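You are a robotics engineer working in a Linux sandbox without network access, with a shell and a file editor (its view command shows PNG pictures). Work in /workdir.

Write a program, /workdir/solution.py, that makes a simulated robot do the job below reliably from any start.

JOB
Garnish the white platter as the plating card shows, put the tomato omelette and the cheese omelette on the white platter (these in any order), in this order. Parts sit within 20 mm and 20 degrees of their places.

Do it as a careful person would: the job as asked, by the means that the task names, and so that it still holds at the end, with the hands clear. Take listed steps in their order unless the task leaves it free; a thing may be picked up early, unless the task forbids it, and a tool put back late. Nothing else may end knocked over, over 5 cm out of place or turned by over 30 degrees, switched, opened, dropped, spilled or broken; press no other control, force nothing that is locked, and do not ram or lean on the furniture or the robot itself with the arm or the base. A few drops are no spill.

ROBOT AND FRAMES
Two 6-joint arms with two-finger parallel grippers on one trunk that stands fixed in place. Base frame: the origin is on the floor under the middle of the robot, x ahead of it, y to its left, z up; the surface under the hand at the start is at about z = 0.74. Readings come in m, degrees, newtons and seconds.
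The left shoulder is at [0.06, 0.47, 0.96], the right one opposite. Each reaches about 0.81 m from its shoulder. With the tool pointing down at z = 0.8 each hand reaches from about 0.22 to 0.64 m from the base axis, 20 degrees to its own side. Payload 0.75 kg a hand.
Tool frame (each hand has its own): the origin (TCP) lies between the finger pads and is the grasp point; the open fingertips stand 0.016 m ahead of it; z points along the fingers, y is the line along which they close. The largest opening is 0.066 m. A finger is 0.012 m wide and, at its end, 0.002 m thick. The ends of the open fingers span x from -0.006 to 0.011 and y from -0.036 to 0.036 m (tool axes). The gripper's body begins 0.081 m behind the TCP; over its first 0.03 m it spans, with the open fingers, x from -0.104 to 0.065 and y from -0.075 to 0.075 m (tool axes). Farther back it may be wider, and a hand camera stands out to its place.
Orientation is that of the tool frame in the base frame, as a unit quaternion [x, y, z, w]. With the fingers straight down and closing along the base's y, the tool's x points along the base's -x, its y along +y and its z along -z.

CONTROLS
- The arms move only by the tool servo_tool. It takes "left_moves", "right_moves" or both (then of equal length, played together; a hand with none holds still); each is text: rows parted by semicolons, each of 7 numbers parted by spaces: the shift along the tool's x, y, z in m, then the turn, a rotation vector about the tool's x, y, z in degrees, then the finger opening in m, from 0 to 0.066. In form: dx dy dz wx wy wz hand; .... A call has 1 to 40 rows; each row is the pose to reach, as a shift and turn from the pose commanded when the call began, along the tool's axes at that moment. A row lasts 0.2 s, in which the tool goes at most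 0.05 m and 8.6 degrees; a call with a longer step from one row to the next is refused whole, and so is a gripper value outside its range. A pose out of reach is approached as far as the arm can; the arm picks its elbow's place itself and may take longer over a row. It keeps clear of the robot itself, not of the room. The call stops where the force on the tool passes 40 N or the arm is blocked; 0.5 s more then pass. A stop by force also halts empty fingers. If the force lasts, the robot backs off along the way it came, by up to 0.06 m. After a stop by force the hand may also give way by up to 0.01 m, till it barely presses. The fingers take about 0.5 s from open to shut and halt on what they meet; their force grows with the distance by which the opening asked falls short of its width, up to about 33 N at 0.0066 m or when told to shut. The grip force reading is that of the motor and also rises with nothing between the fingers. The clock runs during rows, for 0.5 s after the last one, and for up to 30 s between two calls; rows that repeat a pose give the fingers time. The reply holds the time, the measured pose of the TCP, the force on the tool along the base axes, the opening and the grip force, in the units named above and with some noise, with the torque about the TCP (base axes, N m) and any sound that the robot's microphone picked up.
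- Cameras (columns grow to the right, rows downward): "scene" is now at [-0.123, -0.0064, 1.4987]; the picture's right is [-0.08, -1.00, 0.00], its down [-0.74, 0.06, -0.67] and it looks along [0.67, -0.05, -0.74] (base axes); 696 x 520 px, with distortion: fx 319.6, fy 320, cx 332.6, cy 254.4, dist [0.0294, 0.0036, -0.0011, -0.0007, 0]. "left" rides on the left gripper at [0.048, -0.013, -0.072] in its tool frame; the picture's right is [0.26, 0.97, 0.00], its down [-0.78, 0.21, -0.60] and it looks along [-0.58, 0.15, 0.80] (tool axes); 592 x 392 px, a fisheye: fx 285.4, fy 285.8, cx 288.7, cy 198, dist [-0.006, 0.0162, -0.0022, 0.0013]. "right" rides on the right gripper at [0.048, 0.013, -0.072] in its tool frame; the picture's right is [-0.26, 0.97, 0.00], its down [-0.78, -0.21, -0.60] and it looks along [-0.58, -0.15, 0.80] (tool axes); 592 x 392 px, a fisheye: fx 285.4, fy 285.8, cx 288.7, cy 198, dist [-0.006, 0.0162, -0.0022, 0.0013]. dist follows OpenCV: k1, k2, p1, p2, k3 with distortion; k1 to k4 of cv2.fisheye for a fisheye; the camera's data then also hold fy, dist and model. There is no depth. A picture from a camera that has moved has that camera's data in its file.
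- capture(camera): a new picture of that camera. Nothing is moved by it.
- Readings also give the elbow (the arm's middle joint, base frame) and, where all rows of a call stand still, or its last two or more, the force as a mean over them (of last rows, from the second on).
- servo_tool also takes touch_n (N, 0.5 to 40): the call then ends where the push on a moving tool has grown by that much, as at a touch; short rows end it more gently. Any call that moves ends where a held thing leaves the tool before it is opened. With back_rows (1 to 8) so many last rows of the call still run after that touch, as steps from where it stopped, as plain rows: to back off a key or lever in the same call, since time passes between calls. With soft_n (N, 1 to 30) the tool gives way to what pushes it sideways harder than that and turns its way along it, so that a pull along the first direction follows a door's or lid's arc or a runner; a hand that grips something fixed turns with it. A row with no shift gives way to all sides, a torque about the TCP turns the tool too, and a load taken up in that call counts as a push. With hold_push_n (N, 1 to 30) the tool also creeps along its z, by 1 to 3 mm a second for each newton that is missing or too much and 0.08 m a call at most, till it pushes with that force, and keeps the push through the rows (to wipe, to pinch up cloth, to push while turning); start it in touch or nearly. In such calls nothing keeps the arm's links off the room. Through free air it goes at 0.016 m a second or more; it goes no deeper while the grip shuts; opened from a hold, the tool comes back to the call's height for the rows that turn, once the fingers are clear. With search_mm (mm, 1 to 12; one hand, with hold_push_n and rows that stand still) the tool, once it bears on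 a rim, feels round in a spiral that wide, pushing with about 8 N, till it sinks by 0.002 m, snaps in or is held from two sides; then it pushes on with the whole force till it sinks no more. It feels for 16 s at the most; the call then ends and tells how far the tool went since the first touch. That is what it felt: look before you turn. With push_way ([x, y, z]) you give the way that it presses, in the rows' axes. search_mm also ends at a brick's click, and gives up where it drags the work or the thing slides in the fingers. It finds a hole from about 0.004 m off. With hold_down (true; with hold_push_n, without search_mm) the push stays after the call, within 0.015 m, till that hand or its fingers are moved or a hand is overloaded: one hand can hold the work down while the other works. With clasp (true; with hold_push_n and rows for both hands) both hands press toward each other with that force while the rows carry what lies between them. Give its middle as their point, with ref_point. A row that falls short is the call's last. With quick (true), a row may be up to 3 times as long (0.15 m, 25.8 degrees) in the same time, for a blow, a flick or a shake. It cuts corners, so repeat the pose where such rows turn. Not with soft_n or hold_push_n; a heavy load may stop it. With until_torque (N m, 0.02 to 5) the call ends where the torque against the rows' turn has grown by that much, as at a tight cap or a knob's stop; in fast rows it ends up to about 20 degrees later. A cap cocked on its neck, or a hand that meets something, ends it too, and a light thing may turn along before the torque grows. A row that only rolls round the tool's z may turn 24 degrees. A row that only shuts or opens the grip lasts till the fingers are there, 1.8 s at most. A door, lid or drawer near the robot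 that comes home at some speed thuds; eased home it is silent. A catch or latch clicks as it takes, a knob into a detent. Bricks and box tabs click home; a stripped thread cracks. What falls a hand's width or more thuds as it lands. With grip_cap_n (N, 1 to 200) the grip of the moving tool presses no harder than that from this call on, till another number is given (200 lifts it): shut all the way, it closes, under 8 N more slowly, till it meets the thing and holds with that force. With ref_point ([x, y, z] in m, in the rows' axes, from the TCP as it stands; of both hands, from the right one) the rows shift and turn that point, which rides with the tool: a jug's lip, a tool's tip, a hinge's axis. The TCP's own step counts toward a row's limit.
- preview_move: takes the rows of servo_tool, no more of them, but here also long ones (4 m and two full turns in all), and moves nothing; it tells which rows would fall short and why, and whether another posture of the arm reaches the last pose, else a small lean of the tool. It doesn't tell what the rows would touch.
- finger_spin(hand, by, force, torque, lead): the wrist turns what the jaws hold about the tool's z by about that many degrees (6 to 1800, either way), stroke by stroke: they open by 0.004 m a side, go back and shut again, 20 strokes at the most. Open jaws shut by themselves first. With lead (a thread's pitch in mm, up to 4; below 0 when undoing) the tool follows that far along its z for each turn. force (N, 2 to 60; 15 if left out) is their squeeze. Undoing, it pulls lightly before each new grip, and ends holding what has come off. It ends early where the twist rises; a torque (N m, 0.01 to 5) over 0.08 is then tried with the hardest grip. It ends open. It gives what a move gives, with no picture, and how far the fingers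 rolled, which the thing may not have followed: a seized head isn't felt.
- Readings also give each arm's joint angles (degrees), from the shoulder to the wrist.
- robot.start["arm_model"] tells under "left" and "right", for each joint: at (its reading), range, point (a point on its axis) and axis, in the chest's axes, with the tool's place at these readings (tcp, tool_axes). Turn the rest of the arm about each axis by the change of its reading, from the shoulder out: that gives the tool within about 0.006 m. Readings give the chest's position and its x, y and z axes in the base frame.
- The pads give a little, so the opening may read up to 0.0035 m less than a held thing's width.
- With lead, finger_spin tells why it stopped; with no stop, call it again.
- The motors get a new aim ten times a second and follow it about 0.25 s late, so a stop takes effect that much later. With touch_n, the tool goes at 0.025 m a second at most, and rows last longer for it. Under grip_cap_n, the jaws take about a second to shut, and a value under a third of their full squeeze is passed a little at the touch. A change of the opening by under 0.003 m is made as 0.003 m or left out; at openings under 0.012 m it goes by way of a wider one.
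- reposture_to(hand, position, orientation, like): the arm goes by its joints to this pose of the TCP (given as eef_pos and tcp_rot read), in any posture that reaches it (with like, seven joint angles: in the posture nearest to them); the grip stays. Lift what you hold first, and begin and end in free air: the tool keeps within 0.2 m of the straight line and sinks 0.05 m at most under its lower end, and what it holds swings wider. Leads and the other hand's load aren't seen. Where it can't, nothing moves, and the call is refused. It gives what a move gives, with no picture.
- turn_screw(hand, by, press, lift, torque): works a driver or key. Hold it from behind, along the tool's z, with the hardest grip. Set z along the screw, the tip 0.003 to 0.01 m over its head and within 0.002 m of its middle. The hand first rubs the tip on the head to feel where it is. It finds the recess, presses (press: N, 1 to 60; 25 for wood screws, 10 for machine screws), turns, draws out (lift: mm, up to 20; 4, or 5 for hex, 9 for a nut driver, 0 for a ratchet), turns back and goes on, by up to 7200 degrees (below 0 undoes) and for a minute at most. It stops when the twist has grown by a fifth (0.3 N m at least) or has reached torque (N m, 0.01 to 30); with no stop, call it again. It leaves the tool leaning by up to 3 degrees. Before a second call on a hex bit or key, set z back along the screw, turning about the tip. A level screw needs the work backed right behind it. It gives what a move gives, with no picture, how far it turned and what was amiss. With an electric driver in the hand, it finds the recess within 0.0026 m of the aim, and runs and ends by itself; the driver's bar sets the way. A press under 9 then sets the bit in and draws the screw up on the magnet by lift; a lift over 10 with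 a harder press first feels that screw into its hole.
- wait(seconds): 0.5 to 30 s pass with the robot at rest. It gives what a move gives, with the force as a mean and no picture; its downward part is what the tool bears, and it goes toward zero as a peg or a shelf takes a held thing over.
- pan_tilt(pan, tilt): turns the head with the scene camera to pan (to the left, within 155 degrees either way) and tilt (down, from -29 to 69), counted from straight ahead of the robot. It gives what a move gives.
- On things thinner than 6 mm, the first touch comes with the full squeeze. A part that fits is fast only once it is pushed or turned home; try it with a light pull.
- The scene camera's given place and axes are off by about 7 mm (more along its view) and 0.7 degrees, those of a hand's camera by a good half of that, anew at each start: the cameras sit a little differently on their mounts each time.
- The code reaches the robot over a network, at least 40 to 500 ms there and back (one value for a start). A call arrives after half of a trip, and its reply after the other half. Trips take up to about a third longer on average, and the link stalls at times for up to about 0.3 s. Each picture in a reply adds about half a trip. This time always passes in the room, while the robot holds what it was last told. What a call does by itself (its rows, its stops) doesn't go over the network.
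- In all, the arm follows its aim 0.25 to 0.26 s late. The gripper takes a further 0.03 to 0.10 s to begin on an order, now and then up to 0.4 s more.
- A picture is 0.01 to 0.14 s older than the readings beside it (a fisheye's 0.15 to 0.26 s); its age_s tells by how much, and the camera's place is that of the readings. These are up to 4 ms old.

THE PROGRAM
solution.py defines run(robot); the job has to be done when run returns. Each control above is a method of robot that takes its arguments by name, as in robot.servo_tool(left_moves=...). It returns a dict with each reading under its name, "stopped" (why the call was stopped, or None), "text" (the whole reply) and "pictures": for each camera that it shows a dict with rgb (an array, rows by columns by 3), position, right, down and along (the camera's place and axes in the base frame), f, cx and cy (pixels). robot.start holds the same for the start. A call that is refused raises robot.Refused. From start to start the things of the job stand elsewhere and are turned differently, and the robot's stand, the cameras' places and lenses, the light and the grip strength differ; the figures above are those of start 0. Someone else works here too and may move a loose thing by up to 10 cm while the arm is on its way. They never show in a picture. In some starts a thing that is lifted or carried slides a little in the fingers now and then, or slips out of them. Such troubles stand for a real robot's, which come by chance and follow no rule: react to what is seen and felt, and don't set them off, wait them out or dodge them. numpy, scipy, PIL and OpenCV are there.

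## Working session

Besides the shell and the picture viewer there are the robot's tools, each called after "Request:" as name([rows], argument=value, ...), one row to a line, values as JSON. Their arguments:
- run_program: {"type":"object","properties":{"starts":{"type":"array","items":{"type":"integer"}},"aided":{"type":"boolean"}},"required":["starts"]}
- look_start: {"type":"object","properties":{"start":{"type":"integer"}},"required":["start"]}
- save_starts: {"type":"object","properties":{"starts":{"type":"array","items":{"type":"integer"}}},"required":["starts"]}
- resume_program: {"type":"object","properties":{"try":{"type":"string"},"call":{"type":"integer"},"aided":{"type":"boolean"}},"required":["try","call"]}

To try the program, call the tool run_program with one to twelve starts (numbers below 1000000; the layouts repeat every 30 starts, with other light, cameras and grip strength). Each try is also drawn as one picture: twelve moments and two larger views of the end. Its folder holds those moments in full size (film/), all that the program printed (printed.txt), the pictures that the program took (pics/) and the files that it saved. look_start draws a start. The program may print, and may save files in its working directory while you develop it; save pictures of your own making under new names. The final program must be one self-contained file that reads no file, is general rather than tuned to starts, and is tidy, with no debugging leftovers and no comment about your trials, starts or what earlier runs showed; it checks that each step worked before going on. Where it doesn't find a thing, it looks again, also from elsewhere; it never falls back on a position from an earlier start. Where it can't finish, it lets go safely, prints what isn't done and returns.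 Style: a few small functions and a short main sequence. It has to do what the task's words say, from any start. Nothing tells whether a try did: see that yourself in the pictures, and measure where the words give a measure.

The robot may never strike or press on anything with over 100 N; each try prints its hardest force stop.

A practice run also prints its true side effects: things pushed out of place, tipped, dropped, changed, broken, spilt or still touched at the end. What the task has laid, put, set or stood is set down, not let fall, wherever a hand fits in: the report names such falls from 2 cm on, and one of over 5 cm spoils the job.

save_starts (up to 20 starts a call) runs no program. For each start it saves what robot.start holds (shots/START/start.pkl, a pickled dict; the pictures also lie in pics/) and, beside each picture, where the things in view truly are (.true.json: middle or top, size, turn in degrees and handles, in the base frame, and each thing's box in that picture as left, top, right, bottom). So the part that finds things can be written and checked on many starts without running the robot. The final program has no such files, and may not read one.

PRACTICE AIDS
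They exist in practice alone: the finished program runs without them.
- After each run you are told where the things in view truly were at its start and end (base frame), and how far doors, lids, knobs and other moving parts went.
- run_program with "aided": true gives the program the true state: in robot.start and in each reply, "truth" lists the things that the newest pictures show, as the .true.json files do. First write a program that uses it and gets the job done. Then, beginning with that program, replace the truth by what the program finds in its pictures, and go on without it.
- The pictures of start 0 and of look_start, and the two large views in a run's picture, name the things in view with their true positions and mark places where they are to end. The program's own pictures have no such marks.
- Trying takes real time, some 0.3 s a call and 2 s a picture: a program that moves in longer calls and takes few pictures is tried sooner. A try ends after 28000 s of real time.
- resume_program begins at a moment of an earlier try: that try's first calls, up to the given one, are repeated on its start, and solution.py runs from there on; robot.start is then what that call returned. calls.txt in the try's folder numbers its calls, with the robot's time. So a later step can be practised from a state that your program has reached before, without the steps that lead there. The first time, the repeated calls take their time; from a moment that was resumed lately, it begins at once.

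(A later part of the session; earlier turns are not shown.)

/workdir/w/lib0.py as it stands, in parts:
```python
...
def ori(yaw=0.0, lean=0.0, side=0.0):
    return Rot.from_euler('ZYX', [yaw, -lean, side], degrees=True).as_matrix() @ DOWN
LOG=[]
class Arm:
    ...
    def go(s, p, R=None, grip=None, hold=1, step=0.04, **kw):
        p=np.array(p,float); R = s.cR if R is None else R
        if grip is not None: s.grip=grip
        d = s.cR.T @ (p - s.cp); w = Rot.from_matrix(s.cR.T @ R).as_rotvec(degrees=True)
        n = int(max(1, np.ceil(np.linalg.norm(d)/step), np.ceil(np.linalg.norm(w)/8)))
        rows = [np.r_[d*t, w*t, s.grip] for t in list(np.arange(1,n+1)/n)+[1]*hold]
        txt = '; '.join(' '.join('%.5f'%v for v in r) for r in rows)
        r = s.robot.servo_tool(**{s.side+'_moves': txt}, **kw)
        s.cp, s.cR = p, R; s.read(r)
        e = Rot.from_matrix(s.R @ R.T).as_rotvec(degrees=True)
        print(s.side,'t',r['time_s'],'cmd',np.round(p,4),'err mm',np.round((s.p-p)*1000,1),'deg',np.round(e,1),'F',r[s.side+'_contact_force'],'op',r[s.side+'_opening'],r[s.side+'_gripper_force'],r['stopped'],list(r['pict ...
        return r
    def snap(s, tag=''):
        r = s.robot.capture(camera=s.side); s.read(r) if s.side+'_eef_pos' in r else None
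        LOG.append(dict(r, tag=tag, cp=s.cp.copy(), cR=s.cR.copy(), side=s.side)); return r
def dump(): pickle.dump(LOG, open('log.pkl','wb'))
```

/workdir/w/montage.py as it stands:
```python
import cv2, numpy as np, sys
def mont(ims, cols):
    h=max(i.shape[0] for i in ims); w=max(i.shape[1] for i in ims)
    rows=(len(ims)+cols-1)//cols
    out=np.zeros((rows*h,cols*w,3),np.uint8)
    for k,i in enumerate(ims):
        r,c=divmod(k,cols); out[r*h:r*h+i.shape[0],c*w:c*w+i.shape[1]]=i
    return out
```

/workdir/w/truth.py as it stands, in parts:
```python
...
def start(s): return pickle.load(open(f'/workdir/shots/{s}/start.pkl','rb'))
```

View /workdir/w/m0.png

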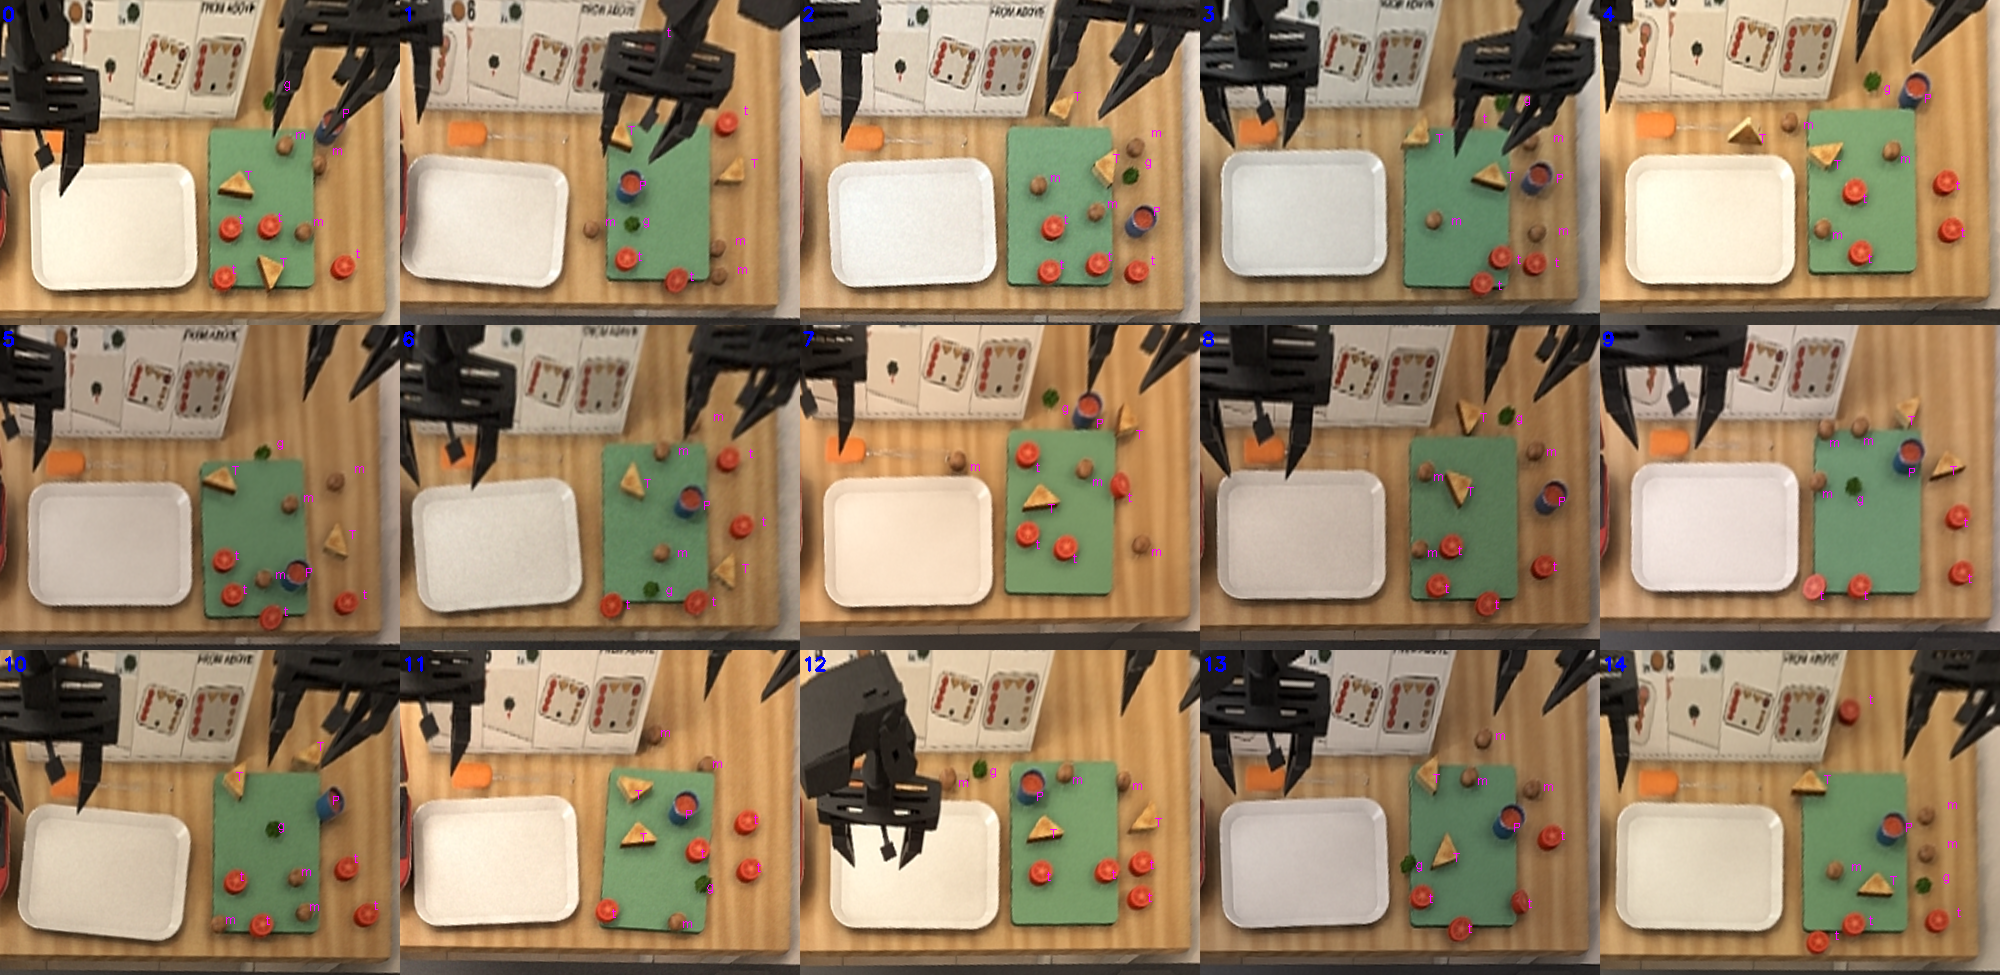

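View /workdir/w/m1.png

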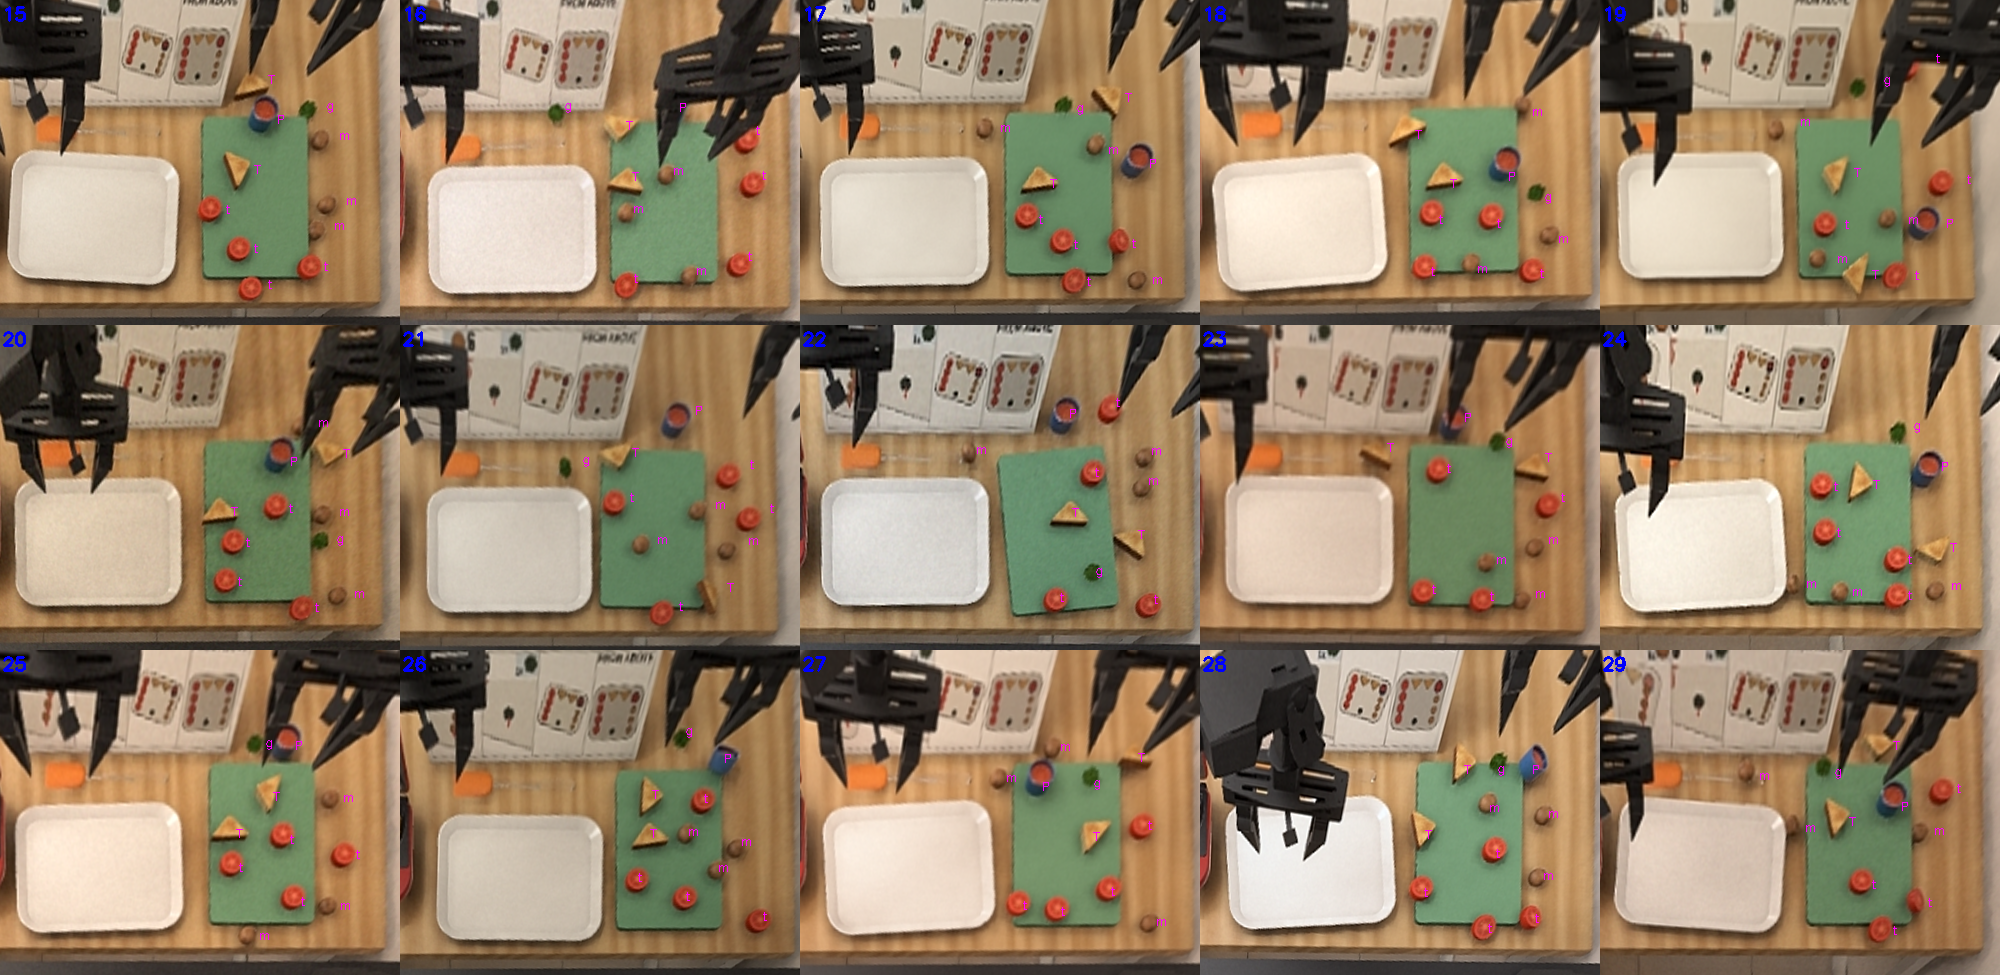

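```bash
cd /workdir; cat > w/e2.py <<'E'
def run(robot):
    R=Arm(robot,'right'); L=Arm(robot,'left')
    tr=robot.start['truth']; print(type(tr), str(tr)[:300])
    T={}
    for x in tr if isinstance(tr,list) else sum(tr.values(),[]):
        if 'centre' in x: T[(x['name'],tuple(x['centre']))]=x
    T=list(T.values())
    ox=[x for x in T if x['name']=='cheese omelette'][0]['centre'][0]-0.455
    L.go([0.3,0.3,1.0],ori(0,0))
    R.go([0.33+ox,-0.38,0.95],ori(0,0)); R.snap('hi')
    for p,o in [([0.33,-0.38,0.86],(0,0)),([0.33,-0.38,0.86],(30,0)),([0.33,-0.38,0.86],(60,0)),([0.35,-0.48,0.86],(90,0)),([0.33,-0.38,0.86],(0,0)),([0.33,-0.33,0.86],(-40,0)),([0.42,-0.28,0.86],(-80,0)),
                ([0.42,-0.38,0.86],(0,0)),([0.42,-0.38,0.86],(0,25)),([0.42,-0.38,0.86],(0,-20)),([0.42,-0.38,0.86],(0,0,20)),([0.42,-0.38,0.86],(0,0,-20)),([0.42,-0.38,0.86],(0,0)),([0.50,-0.38,0.95],(0,-20))]:
        R.go(np.array(p)+[ox,0,0],ori(*o)); R.snap('cal')
    seen=set()
    for x in T:
        k=(x['name'],x.get('tilt',0)>10)
        if x['name'].split()[-1] in('slice','mushroom','triangle','pot','tuft') and k not in seen:
            seen.add(k); c=np.array(x['centre']); az=np.degrees(np.arctan2(c[1]+.47,c[0]-.06)); r=np.hypot(c[1]+.47,c[0]-.06)
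            R.go([R.cp[0],R.cp[1],0.86])
            lean=10 if r<0.55 else 30
            M=ori(az,lean)
            R.go(c-M[:,2]*0.1,M); R.go(c-M[:,2]*0.055,M); R.snap(x['name']+str(x.get('tilt')))
    R.go([0.33+ox,-0.38,0.95],ori(0,0))
    L.go([0.36+ox,0.245,0.92],ori(0,10)); L.snap('iron')
    L.go([0.43+ox,0.29,0.85],ori(20,20)); L.snap('iron')
    L.go([0.43+ox,0.20,0.85],ori(-30,20)); L.snap('iron')
    L.go([0.36+ox,0.245,0.92],ori(0,10))
    LOG.append(robot.capture(camera='scene'))
    dump()
E
cat w/lib0.py w/e2.py > solution.py
```

```text
(no output)
```

Request:
run_program(starts=[4,24], aided=true)

```text
start 4: the program ran to its end; ended at 81 s after 64 calls; force stops 0; side effects: none; picture: runs/005_start4/film.png
truly, at the start (base frame, m): white platter middle [0.398, -0.075, 0.748], turned -91.0 degrees; tomato slice middle [0.445, -0.355, 0.758], turned -118.0 degrees; tomato slice middle [0.377, -0.551, 0.746], turned 141.0 degrees; tomato slice middle [0.326, -0.365, 0.758], turned -83.0 degrees; tomato slice middle [0.471, -0.541, 0.746], turned -138.0 degrees; grilled mushroom middle [0.524, -0.429, 0.762], turned 105.0 degrees; grilled mushroom middle [0.374, -0.293, 0.762], turned 25.0 degrees; grilled mushroom middle [0.594, -0.234, 0.75], turned -101.0 degrees; toast triangle middle [0.513, -0.3, 0.759], turned 98.0 degrees; toast triangle middle [0.566, -0.148, 0.759], turned -96.0 degrees; blue relish pot middle [0.644, -0.476, 0.753], turned -13.0 degrees; parsley tuft middle [0.666, -0.396, 0.751], turned -87.0 degrees; tomato omelette middle [0.455, 0.296, 0.787]; white platter top [0.398, -0.075, 0.746], turned -91.0 degrees; cheese omelette middle [0.455, 0.193, 0.788]; omelette iron lid middle [0.559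, 0.245, 0.876], turned to 104.0 degrees (shut 0.0, open 104.0)
truly, at the end (base frame, m): white platter middle [0.398, -0.075, 0.748], turned -91.0 degrees; tomato slice middle [0.445, -0.355, 0.758], turned -118.0 degrees; tomato slice middle [0.377, -0.551, 0.746], turned 141.0 degrees; tomato slice middle [0.326, -0.365, 0.758], turned -83.0 degrees; tomato slice middle [0.471, -0.541, 0.746], turned -138.0 degrees; grilled mushroom middle [0.524, -0.429, 0.762], turned 105.0 degrees; grilled mushroom middle [0.374, -0.293, 0.762], turned 25.0 degrees; grilled mushroom middle [0.594, -0.234, 0.75], turned -101.0 degrees; toast triangle middle [0.513, -0.3, 0.759], turned 98.0 degrees; toast triangle middle [0.566, -0.148, 0.759], turned -96.0 degrees; blue relish pot middle [0.644, -0.476, 0.753], turned -13.0 degrees; parsley tuft middle [0.666, -0.396, 0.751], turned -87.0 degrees; tomato omelette middle [0.455, 0.296, 0.787]; white platter top [0.398, -0.075, 0.746], turned -91.0 degrees; cheese omelette middle [0.455, 0.193, 0.788]; omelette iron lid middle [0.559, 0.245, 0.876], turned to 104.0 degrees (shut 0.0, open 104.0)
truly, parts that move: omelette iron lid turns from 0 (shut) to 104 (open) degrees: 104 at the start, 104 to 104 on the way, 104 at the end
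 -0.3577  0.86  ] err mm [-3.4  0.  -7.6] deg [0.1 1.4 0. ] F [-0.3, 1.3, -3.4] op 0.066 0.2 None []
right t 46.9 cmd [ 0.5067 -0.4305  0.8605] err mm [-2.8  1.9  0.5] deg [ 0.5 -0.1  0.2] F [-4.9, -0.1, 1.1] op 0.066 0.0 None []
right t 48.3 cmd [ 0.5145 -0.4298  0.8162] err mm [-2.4  2.2  0.5] deg [0.4 0.1 0.3] F [-4.2, 0.2, 1.1] op 0.066 0.2 None []
right t 50.1 cmd [ 0.5145 -0.4298  0.86  ] err mm [ -4.3   2.2 -11.2] deg [0.4 1.5 0.1] F [-0.1, -0.1, -2.8] op 0.066 0.0 None []
right t 51.9 cmd [ 0.4967 -0.3061  0.8575] err mm [-1.7  1.1  0.9] deg [ 0.   0.1 -0.1] F [-4.3, -1.6, 0.1] op 0.066 0.0 None []
right t 53.2 cmd [ 0.5041 -0.3034  0.8132] err mm [-2.3  1.   1.1] deg [ 0.   0.3 -0.1] F [-3.7, -1.8, 1.6] op 0.066 0.0 None []
right t 55.0 cmd [ 0.5041 -0.3034  0.86  ] err mm [ -4.3  -0.  -12. ] deg [-0.4  1.4  0. ] F [0.2, -0.2, -4.7] op 0.066 0.1 None []
right t 56.8 cmd [ 0.5238 -0.1748  0.8456] err mm [-2.8 -1.2 -1.1] deg [-0.2  0.4  0.1] F [-3.7, -2.8, 1.1] op 0.066 0.0 None []
right t 58.2 cmd [ 0.5428 -0.1628  0.8066] err mm [-3.  -0.8 -0.5] deg [-0.2  0.4  0.1] F [-4.6, -3.4, 1.3] op 0.066 0.1 None []
right t 59.9 cmd [ 0.5428 -0.1628  0.86  ] err mm [ -4.7  -2.2 -16.8] deg [-1.   1.5  0.1] F [0.6, 1.1, -3.1] op 0.066 0.0 None []
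right t 62.5 cmd [ 0.594  -0.4755  0.8396] err mm [-2.8  1.9 -0.7] deg [0.5 0.3 0.1] F [-5.0, 1.4, 1.1] op 0.066 0.1 None []
right t 63.9 cmd [ 0.6165 -0.4757  0.8006] err mm [-3.3  1.7 -0.9] deg [0.5 0.7 0.1] F [-5.0, 0.4, 1.0] op 0.066 0.1 None []
right t 65.7 cmd [ 0.6165 -0.4757  0.86  ] err mm [ -4.7   2.3 -17. ] deg [0.6 2.  0.3] F [-0.5, -1.2, -3.4] op 0.066 0.1 None []
right t 67.0 cmd [ 0.6164 -0.4021  0.8376] err mm [-2.8  2.7 -0.9] deg [ 0.6  0.5 -0. ] F [-4.5, -0.4, 1.6] op 0.066 0.1 None []
right t 68.4 cmd [ 0.6387 -0.3993  0.7986] err mm [-2.7  2.5 -0.1] deg [ 0.5  0.7 -0.2] F [-5.5, -0.5, 1.5] op 0.066 0.1 None []
right t 71.6 cmd [ 0.33 -0.38  0.95] err mm [ 2.8 -0.4 -1. ] deg [0.2 0.2 0.2] F [3.8, 1.3, -0.5] op 0.066 0.1 None []
left t 73.2 cmd [0.36  0.245 0.92 ] err mm [-2.   2.3  2.3] deg [-0.4  0.4  0.1] F [-1.5, 2.4, 0.1] op 0.066 0.1 None []
left t 75.2 cmd [0.43 0.29 0.85] err mm [-2.  -1.6  4.2] deg [-0.6  0.2 -0.1] F [-1.1, 1.8, 1.5] op 0.066 0.1 None []
left t 77.9 cmd [0.43 0.2  0.85] err mm [-1.8  1.3  2.6] deg [-0.3  0.2  0.5] F [-3.4, 2.0, 0.7] op 0.066 0.0 None []
left t 80.1 cmd [0.36  0.245 0.92 ] err mm [ 2.2 -0.5 -1.9] deg [-0.1  0.1  0.1] F [4.0, -2.7, -1.0] op 0.066 0.1 None []

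start 24: the program ran to its end; ended at 84 s after 64 calls; force stops 0; side effects: none; picture: runs/005_start24/film.png
truly, at the start (base frame, m): white platter middle [0.502, -0.06, 0.748], turned -86.0 degrees; tomato slice middle [0.527, -0.303, 0.758], turned 65.0 degrees; tomato slice middle [0.473, -0.445, 0.758], turned 129.0 degrees; tomato slice middle [0.401, -0.445, 0.758], turned 13.0 degrees; tomato slice middle [0.619, -0.297, 0.758], turned 38.0 degrees; grilled mushroom middle [0.426, -0.241, 0.753], turned -1.0 degrees; grilled mushroom middle [0.421, -0.531, 0.75], turned 160.0 degrees; grilled mushroom middle [0.409, -0.333, 0.762], turned 55.0 degrees; toast triangle middle [0.497, -0.53, 0.747], turned 111.0 degrees; toast triangle middle [0.623, -0.376, 0.759], turned 171.0 degrees; blue relish pot middle [0.658, -0.51, 0.753], turned 96.0 degrees; parsley tuft middle [0.741, -0.457, 0.751], turned -166.0 degrees; tomato omelette middle [0.555, 0.296, 0.787]; white platter top [0.502, -0.06, 0.746], turned -86.0 degrees; cheese omelette middle [0.555, 0.193, 0.788]; green garnish board middle [0.555, -0.375, 0.746], turned -90.0 degrees
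truly, at the end (base frame, m): white platter middle [0.502, -0.06, 0.748], turned -86.0 degrees; tomato slice middle [0.527, -0.303, 0.758], turned 65.0 degrees; tomato slice middle [0.473, -0.445, 0.758], turned 129.0 degrees; tomato slice middle [0.401, -0.445, 0.758], turned 13.0 degrees; tomato slice middle [0.619, -0.297, 0.758], turned 38.0 degrees; grilled mushroom middle [0.426, -0.241, 0.753], turned -1.0 degrees; grilled mushroom middle [0.421, -0.531, 0.75], turned 160.0 degrees; grilled mushroom middle [0.409, -0.333, 0.762], turned 55.0 degrees; toast triangle middle [0.497, -0.53, 0.747], turned 111.0 degrees; toast triangle middle [0.545, -0.406, 0.759], turned 175.0 degrees; blue relish pot middle [0.658, -0.51, 0.753], turned 96.0 degrees; parsley tuft middle [0.741, -0.457, 0.751], turned -166.0 degrees; tomato omelette middle [0.555, 0.296, 0.787]; white platter top [0.502, -0.06, 0.746], turned -86.0 degrees; cheese omelette middle [0.555, 0.193, 0.788]; omelette iron lid middle [0.659, 0.245, 0.876], turned to 104.0 degrees (shut 0.0, open 104.0)
truly, parts that move: omelette iron lid turns from 0 (shut) to 104 (open) degrees: 104 at the start, 104 to 104 on the way, 104 at the end
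-0.6 -3.4 -0. ] F [0.5, 0.2, -2.5] op 0.066 0.1 None []
right t 48.4 cmd [ 0.4113 -0.2502  0.8515] err mm [ -8.8  -2.2 -39. ] deg [-0.5 -4.1  0. ] F [4.7, 2.3, -2.1] op 0.066 0.0 None []
right t 49.9 cmd [ 0.4179 -0.2461  0.8072] err mm [ -8.1  -2.7 -33. ] deg [-0.4 -4.5  0.3] F [-6.1, -5.6, 6.7] op 0.066 0.0 None []
right t 51.8 cmd [ 0.4179 -0.2461  0.86  ] err mm [-12.3  -4.1 -43.9] deg [-0.8 -3.8 -0.1] F [0.9, 0.8, -3.4] op 0.066 0.1 None []
right t 54.3 cmd [ 0.4039 -0.5281  0.8485] err mm [ -8.9   2.7 -34.5] deg [ 0.4 -4.8 -0. ] F [0.7, -0.6, 0.1] op 0.066 0.0 None []
right t 55.8 cmd [ 0.4116 -0.5294  0.8042] err mm [ -8.3   2.9 -32.4] deg [ 0.5 -4.6 -0. ] F [-2.9, 0.5, 2.1] op 0.066 0.0 None []
right t 57.6 cmd [ 0.4116 -0.5294  0.86  ] err mm [-14.1   3.2 -39.3] deg [ 0.7 -3.9  0.2] F [-0.3, -0.1, -3.2] op 0.066 0.0 None []
right t 59.0 cmd [ 0.4798 -0.5276  0.8455] err mm [-12.4  -0.1 -28.2] deg [ 0.4 -4.6 -0.2] F [-4.2, 1.0, 0.8] op 0.066 0.1 None []
right t 60.5 cmd [ 0.4875 -0.5287  0.8012] err mm [ -9.9   0.3 -28.7] deg [ 0.5 -4.4 -0.3] F [-3.8, 0.7, 2.7] op 0.066 0.0 None []
right t 62.3 cmd [ 0.4875 -0.5287  0.86  ] err mm [-16.3   3.  -38. ] deg [ 0.7 -3.4 -0.2] F [-0.1, 0.3, -4.3] op 0.066 0.1 None []
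right t 64.1 cmd [ 0.6081 -0.5067  0.8396] err mm [-13.5   0.7 -20.6] deg [ 0.5 -4.3  0.1] F [-5.0, 1.1, 1.1] op 0.066 0.0 None []
right t 65.5 cmd [ 0.6306 -0.5082  0.8006] err mm [ -9.8   0.9 -19.1] deg [ 0.6 -4.4  0.2] F [-4.6, 1.0, 2.6] op 0.066 0.1 None []
right t 67.4 cmd [ 0.6306 -0.5082  0.86  ] err mm [-12.4   1.1 -28.4] deg [ 0.5 -4.   0.1] F [4.2, -1.4, -3.7] op 0.066 0.1 None []
right t 69.0 cmd [ 0.691  -0.458   0.8376] err mm [-11.9   0.6 -15.2] deg [ 0.4 -4.2  0.1] F [-5.9, -0.6, 1.8] op 0.066 0.0 None []
right t 70.4 cmd [ 0.7135 -0.4575  0.7986] err mm [ -7.9   0.9 -11. ] deg [ 0.4 -4.4 -0.1] F [-6.4, 0.6, 1.3] op 0.066 0.2 None []
right t 73.7 cmd [ 0.43 -0.38  0.95] err mm [-15.9   0.5 -38.9] deg [-0.1 -4.5  0.1] F [4.7, 1.2, -0.9] op 0.066 0.1 None []
left t 75.7 cmd [0.46  0.245 0.92 ] err mm [-5.   1.4  3.5] deg [-0.5  0.5  0.1] F [-3.1, 1.3, 0.1] op 0.066 0.3 None []
left t 77.8 cmd [0.53 0.29 0.85] err mm [-1.6 -0.2  2.9] deg [-0.4  0.6  0.2] F [-2.1, 2.1, 1.2] op 0.066 0.0 None []
left t 80.6 cmd [0.53 0.2  0.85] err mm [-1.9  0.3  2. ] deg [-0.5  0.4  0.1] F [-5.2, 3.2, 1.3] op 0.066 0.0 None []
left t 83.0 cmd [0.46  0.245 0.92 ] err mm [ 1.2 -0.3 -8.4] deg [-0.2  0.7  0.1] F [5.2, -2.6, -1.8] op 0.066 0.1 None []
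```

```bash
ls /workdir/runs
```

```text
002_start1
004_start2
005_start24
005_start4
```

```bash
cd /workdir; head -20 runs/005_start24/printed.txt | cut -c1-220; cd w; python3 - <<'E'
import pickle,cv2
from montage import *
ims=[]
for s in (4,24):
    L=pickle.load(open(f'../runs/005_start{s}/log.pkl','rb'))
    for r in L:
        if r.get('tag','cal') not in('cal','hi'):
            im=cv2.rotate(r['pictures'][r['side']]['rgb'][...,::-1].copy(),cv2.ROTATE_180)[60:,100:520].copy(); cv2.putText(im,r['tag'],(2,20),0,.6,(255,0,0),2); ims.append(im)
cv2.imwrite('m0.png',mont(ims,5))
E
```

```text
<class 'list'> [{'name': 'white platter', 'centre': [0.502, -0.06, 0.748], 'size': [0.331, 0.251, 0.017], 'yaw': -86.0, 'tilt': 0, 'foot_top_z': [0.74, 0.757]}, {'name': 'tomato slice', 'centre': [0.527, -0.303, 0.758], 
left t 2.1 cmd [0.3 0.3 1. ] err mm [ 0.   0.7 -2.1] deg [-0.1  0.2 -0.1] F [3.2, -3.4, 0.5] op 0.066 0.0 None []
right t 3.7 cmd [ 0.43 -0.38  0.95] err mm [ 1.9  0.9 -4.4] deg [-0.1  0.7  0.1] F [5.5, 1.2, 0.8] op 0.066 0.0 None []
right t 5.8 cmd [ 0.43 -0.38  0.86] err mm [2.3 1.1 5.2] deg [ 0.2 -0.5  0.1] F [1.4, 0.7, 2.6] op 0.066 0.1 None []
right t 8.1 cmd [ 0.43 -0.38  0.86] err mm [1.7 0.9 4.2] deg [ 0.2 -0.3 -0.5] F [-0.7, -0.3, 0.8] op 0.066 0.0 None []
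right t 10.3 cmd [ 0.43 -0.38  0.86] err mm [1.4 0.5 3.1] deg [ 0.2 -0.4 -0.1] F [-0.5, -0.3, 1.8] op 0.066 0.1 None []
right t 12.7 cmd [ 0.45 -0.48  0.86] err mm [-0.7  1.8  1.1] deg [ 0.5 -0.2 -0.2] F [-3.7, 1.2, 0.2] op 0.066 0.2 None []
right t 16.5 cmd [ 0.43 -0.38  0.86] err mm [ 0.9 -0.2 -3.6] deg [0.  0.5 0. ] F [3.4, 0.9, -1.6] op 0.066 0.2 None []
right t 19.2 cmd [ 0.43 -0.33  0.86] err mm [ 0.2 -0.9  1.1] deg [ 0.1 -0.   0.4] F [-4.2, -2.1, 0.1] op 0.066 0.1 None []
right t 21.7 cmd [ 0.52 -0.28  0.86] err mm [-0.3 -1.8  1.1] deg [ 0.2 -0.3 -0. ] F [-4.8, -2.3, 0.4] op 0.066 0.1 None []
right t 25.4 cmd [ 0.52 -0.38  0.86] err mm [ 0.6  0.9 -6.8] deg [-0.1  0.9 -0.2] F [5.8, 0.6, -1.6] op 0.066 0.1 None []
right t 27.7 cmd [ 0.52 -0.38  0.86] err mm [ 0.5 -0.4 -6.1] deg [-0.2  0.8 -0.2] F [5.6, 1.5, -2.3] op 0.066 0.0 None []
right t 30.3 cmd [ 0.52 -0.38  0.86] err mm [-0.9  1.8  1.9] deg [ 0.1 -0.1 -0. ] F [-6.9, -1.1, 0.7] op 0.066 0.0 None []
right t 32.6 cmd [ 0.52 -0.38  0.86] err mm [ 0.5  0.4 -7.2] deg [-0.1  1.   0.1] F [7.0, 0.0, -1.4] op 0.066 0.0 None []
right t 35.1 cmd [ 0.52 -0.38  0.86] err mm [-1.   0.1  1.3] deg [ 0.3 -0.1  0. ] F [-4.7, -2.7, -0.3] op 0.066 0.0 None []
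right t 37.1 cmd [ 0.52 -0.38  0.86] err mm [-0.3 -0.5 -7.6] deg [-0.3  0.8 -0.1] F [7.0, 1.2, -0.7] op 0.066 0.1 None []
right t 39.3 cmd [ 0.6  -0.38  0.95] err mm [-17.6   2.1 -19.1] deg [ 0.2 -4.8  0.2] F [-5.0, -0.8, 0.3] op 0.066 0.1 None []
right t 41.3 cmd [ 0.6  -0.38  0.86] err mm [-10.4   3.  -14.8] deg [ 0.3 -5.2 -0.1] F [1.7, 0.0, 1.9] op 0.066 0.1 None []
right t 43.3 cmd [ 0.5106 -0.3088  0.8565] err mm [-11.2  -0.9 -33.2] deg [-0.3 -3.8  0.1] F [4.7, 1.6, -1.8] op 0.066 0.1 None []
right t 44.7 cmd [ 0.518  -0.3062  0.8122] err mm [-10.8  -0.2 -26.3] deg [-0.1 -4.4  0.2] F [-4.0, -1.2, 1.1] op 0.066 0.1 None []
```

View /workdir/w/m0.png

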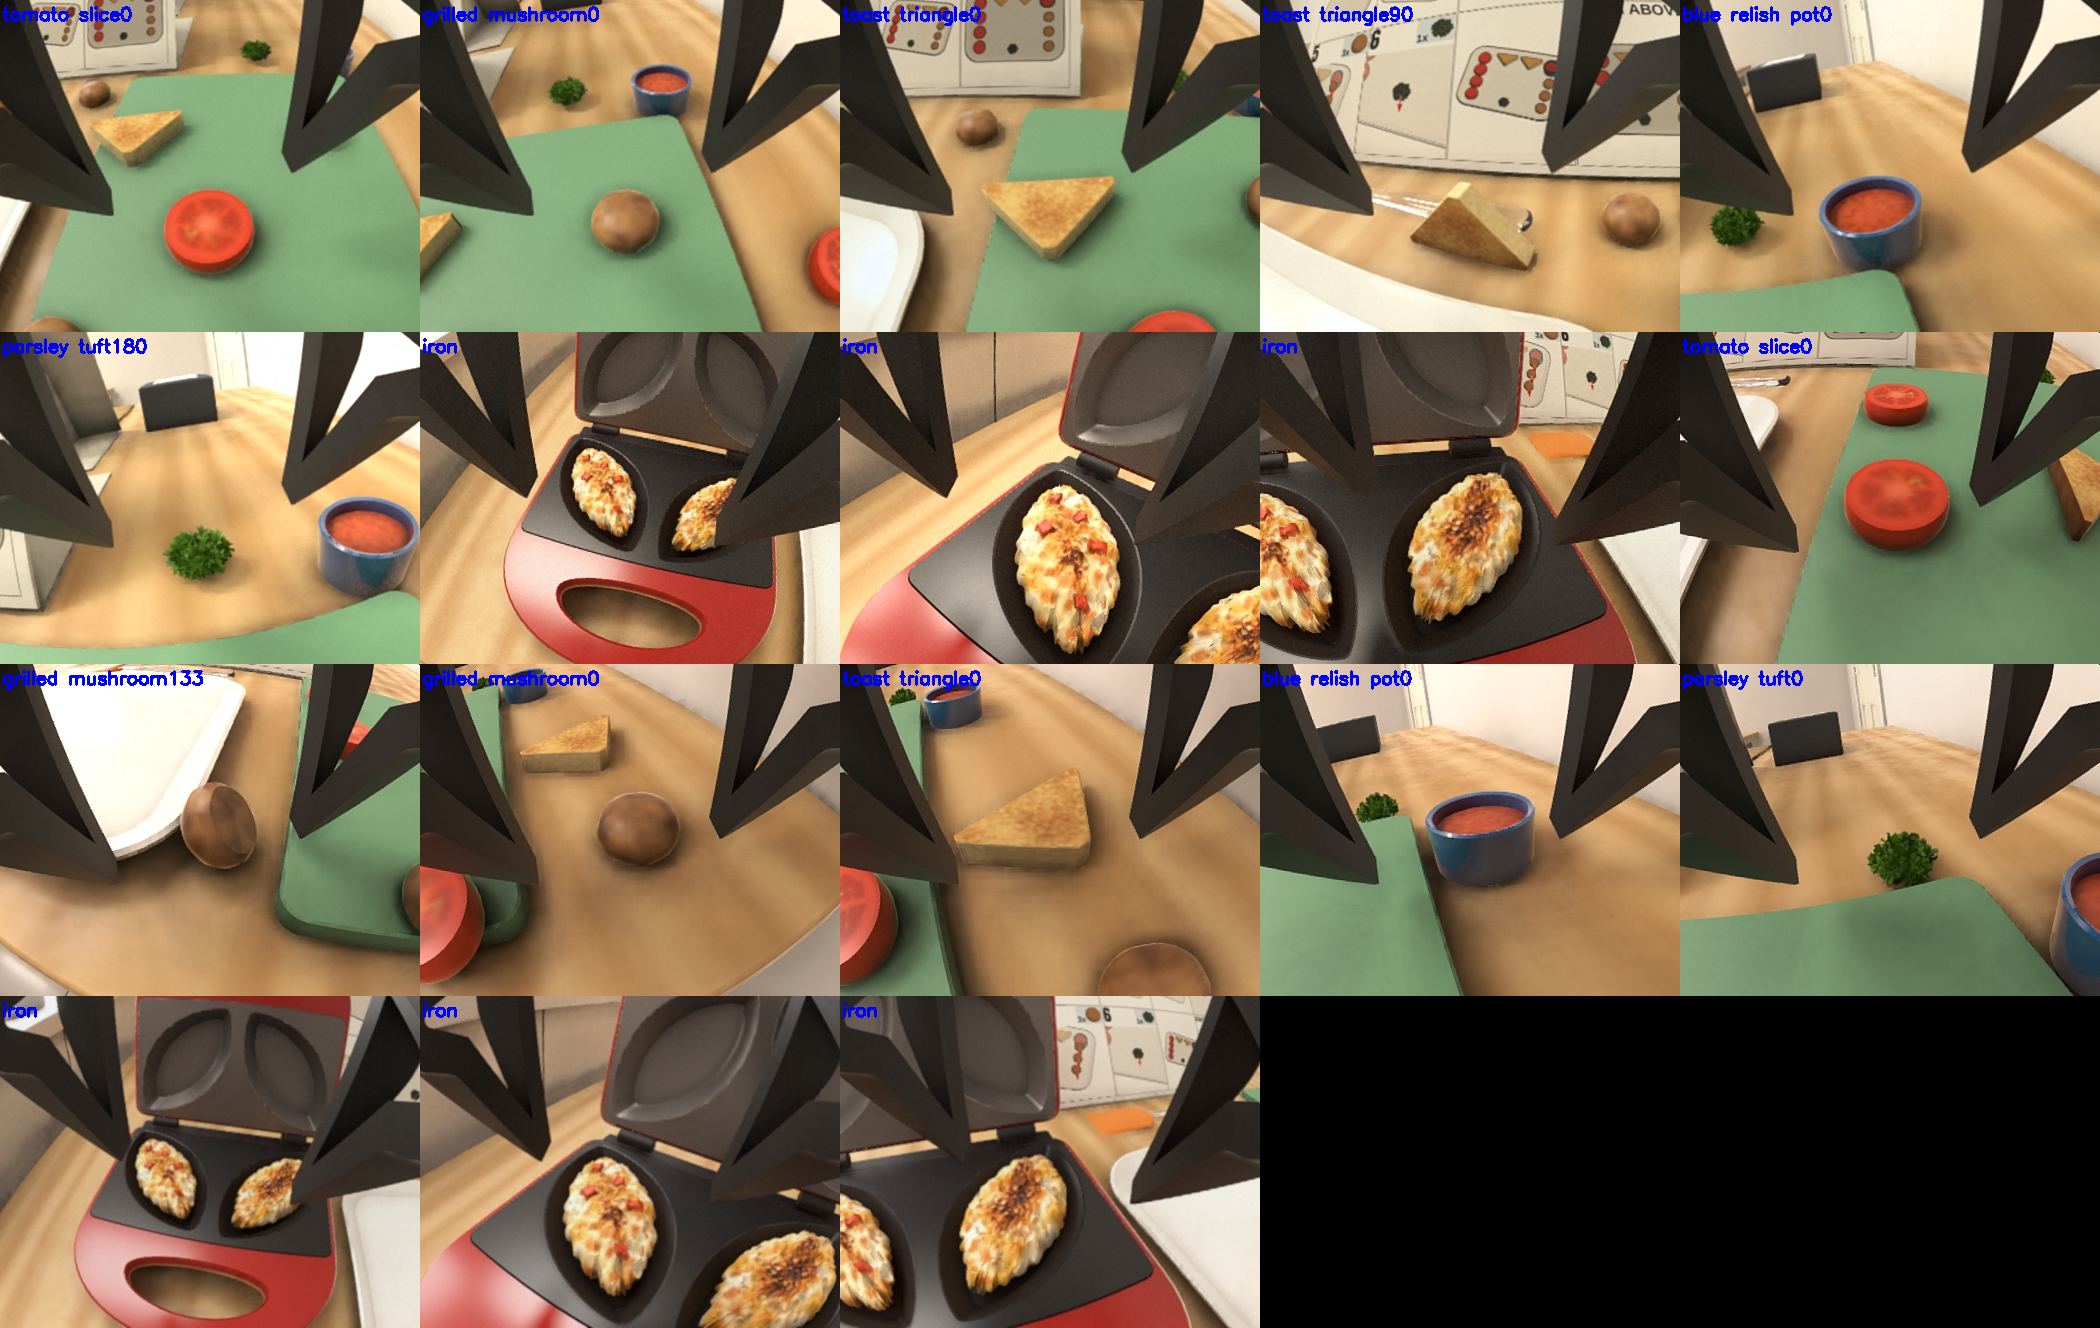

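```bash
cd /workdir; ls runs/005_start4/pics | head -12; cd w; python3 - <<'E'
import pickle
L=pickle.load(open(f'../runs/005_start4/log.pkl','rb'))
print(L[1]['truth'][:3]); print(L[1]['taken']); print({k:v for k,v in L[1]['pictures']['right'].items() if k!='rgb'})
print([x for x in L[-2]['truth'] if 'omelette' in x['name']])
E
```

```text
000_left.json
000_left.png
000_right.json
000_right.png
000_scene.json
000_scene.png
003_right.json
003_right.png
006_right.json
006_right.png
008_right.json
008_right.png
[{'name': 'white platter', 'centre': [0.398, -0.075, 0.748], 'size': [0.331, 0.251, 0.017], 'yaw': -91.0, 'tilt': 0, 'foot_top_z': [0.74, 0.757]}, {'name': 'tomato slice', 'centre': [0.445, -0.355, 0.758], 'size': [0.044, 0.043, 0.013], 'yaw': -118.0, 'tilt': 0, 'foot_top_z': [0.752, 0.765]}, {'name': 'tomato slice', 'centre': [0.377, -0.551, 0.746], 'size': [0.044, 0.043, 0.013], 'yaw': 141.0, 'tilt': 0, 'foot_top_z': [0.74, 0.753]}]

{'position': array([ 0.2848, -0.3658,  0.9347]), 'right': array([0.2523, 0.9676, 0.0091]), 'down': array([ 0.7713, -0.2067,  0.602 ]), 'along': array([ 0.5843, -0.1449, -0.7985]), 'f': 285.4, 'cx': 288.7, 'cy': 198.0, 'fy': 285.8, 'dist': array([-0.006 ,  0.0162, -0.0022,  0.0013]), 'model': 'fisheye', 'age_s': 0.221}
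[{'name': 'tomato omelette', 'centre': [0.455, 0.296, 0.787], 'corners': [[0.415, 0.285, 0.787], [0.42, 0.264, 0.787], [0.499, 0.323, 0.786], [0.486, 0.329, 0.791]], 'top_z': 0.801}, {'name': 'cheese omelette', 'centre': [0.455, 0.193, 0.788], 'corners': [[0.416, 0.213, 0.786], [0.492, 0.16, 0.784], [0.491, 0.182, 0.784], [0.419, 0.226, 0.783]], 'top_z': 0.801}, {'name': 'omelette iron lid', 'centre': [0.559, 0.245, 0.876], 'handles': [[0.579, 0.245, 0.993]], 'moves': 'turns', 'axis': [0.0, 1.0, 0.0], 'pivot': [0.526, 0.245, 0.794], 'now': 104.0, 'shut_open': [0.0, 104.0]}]
```

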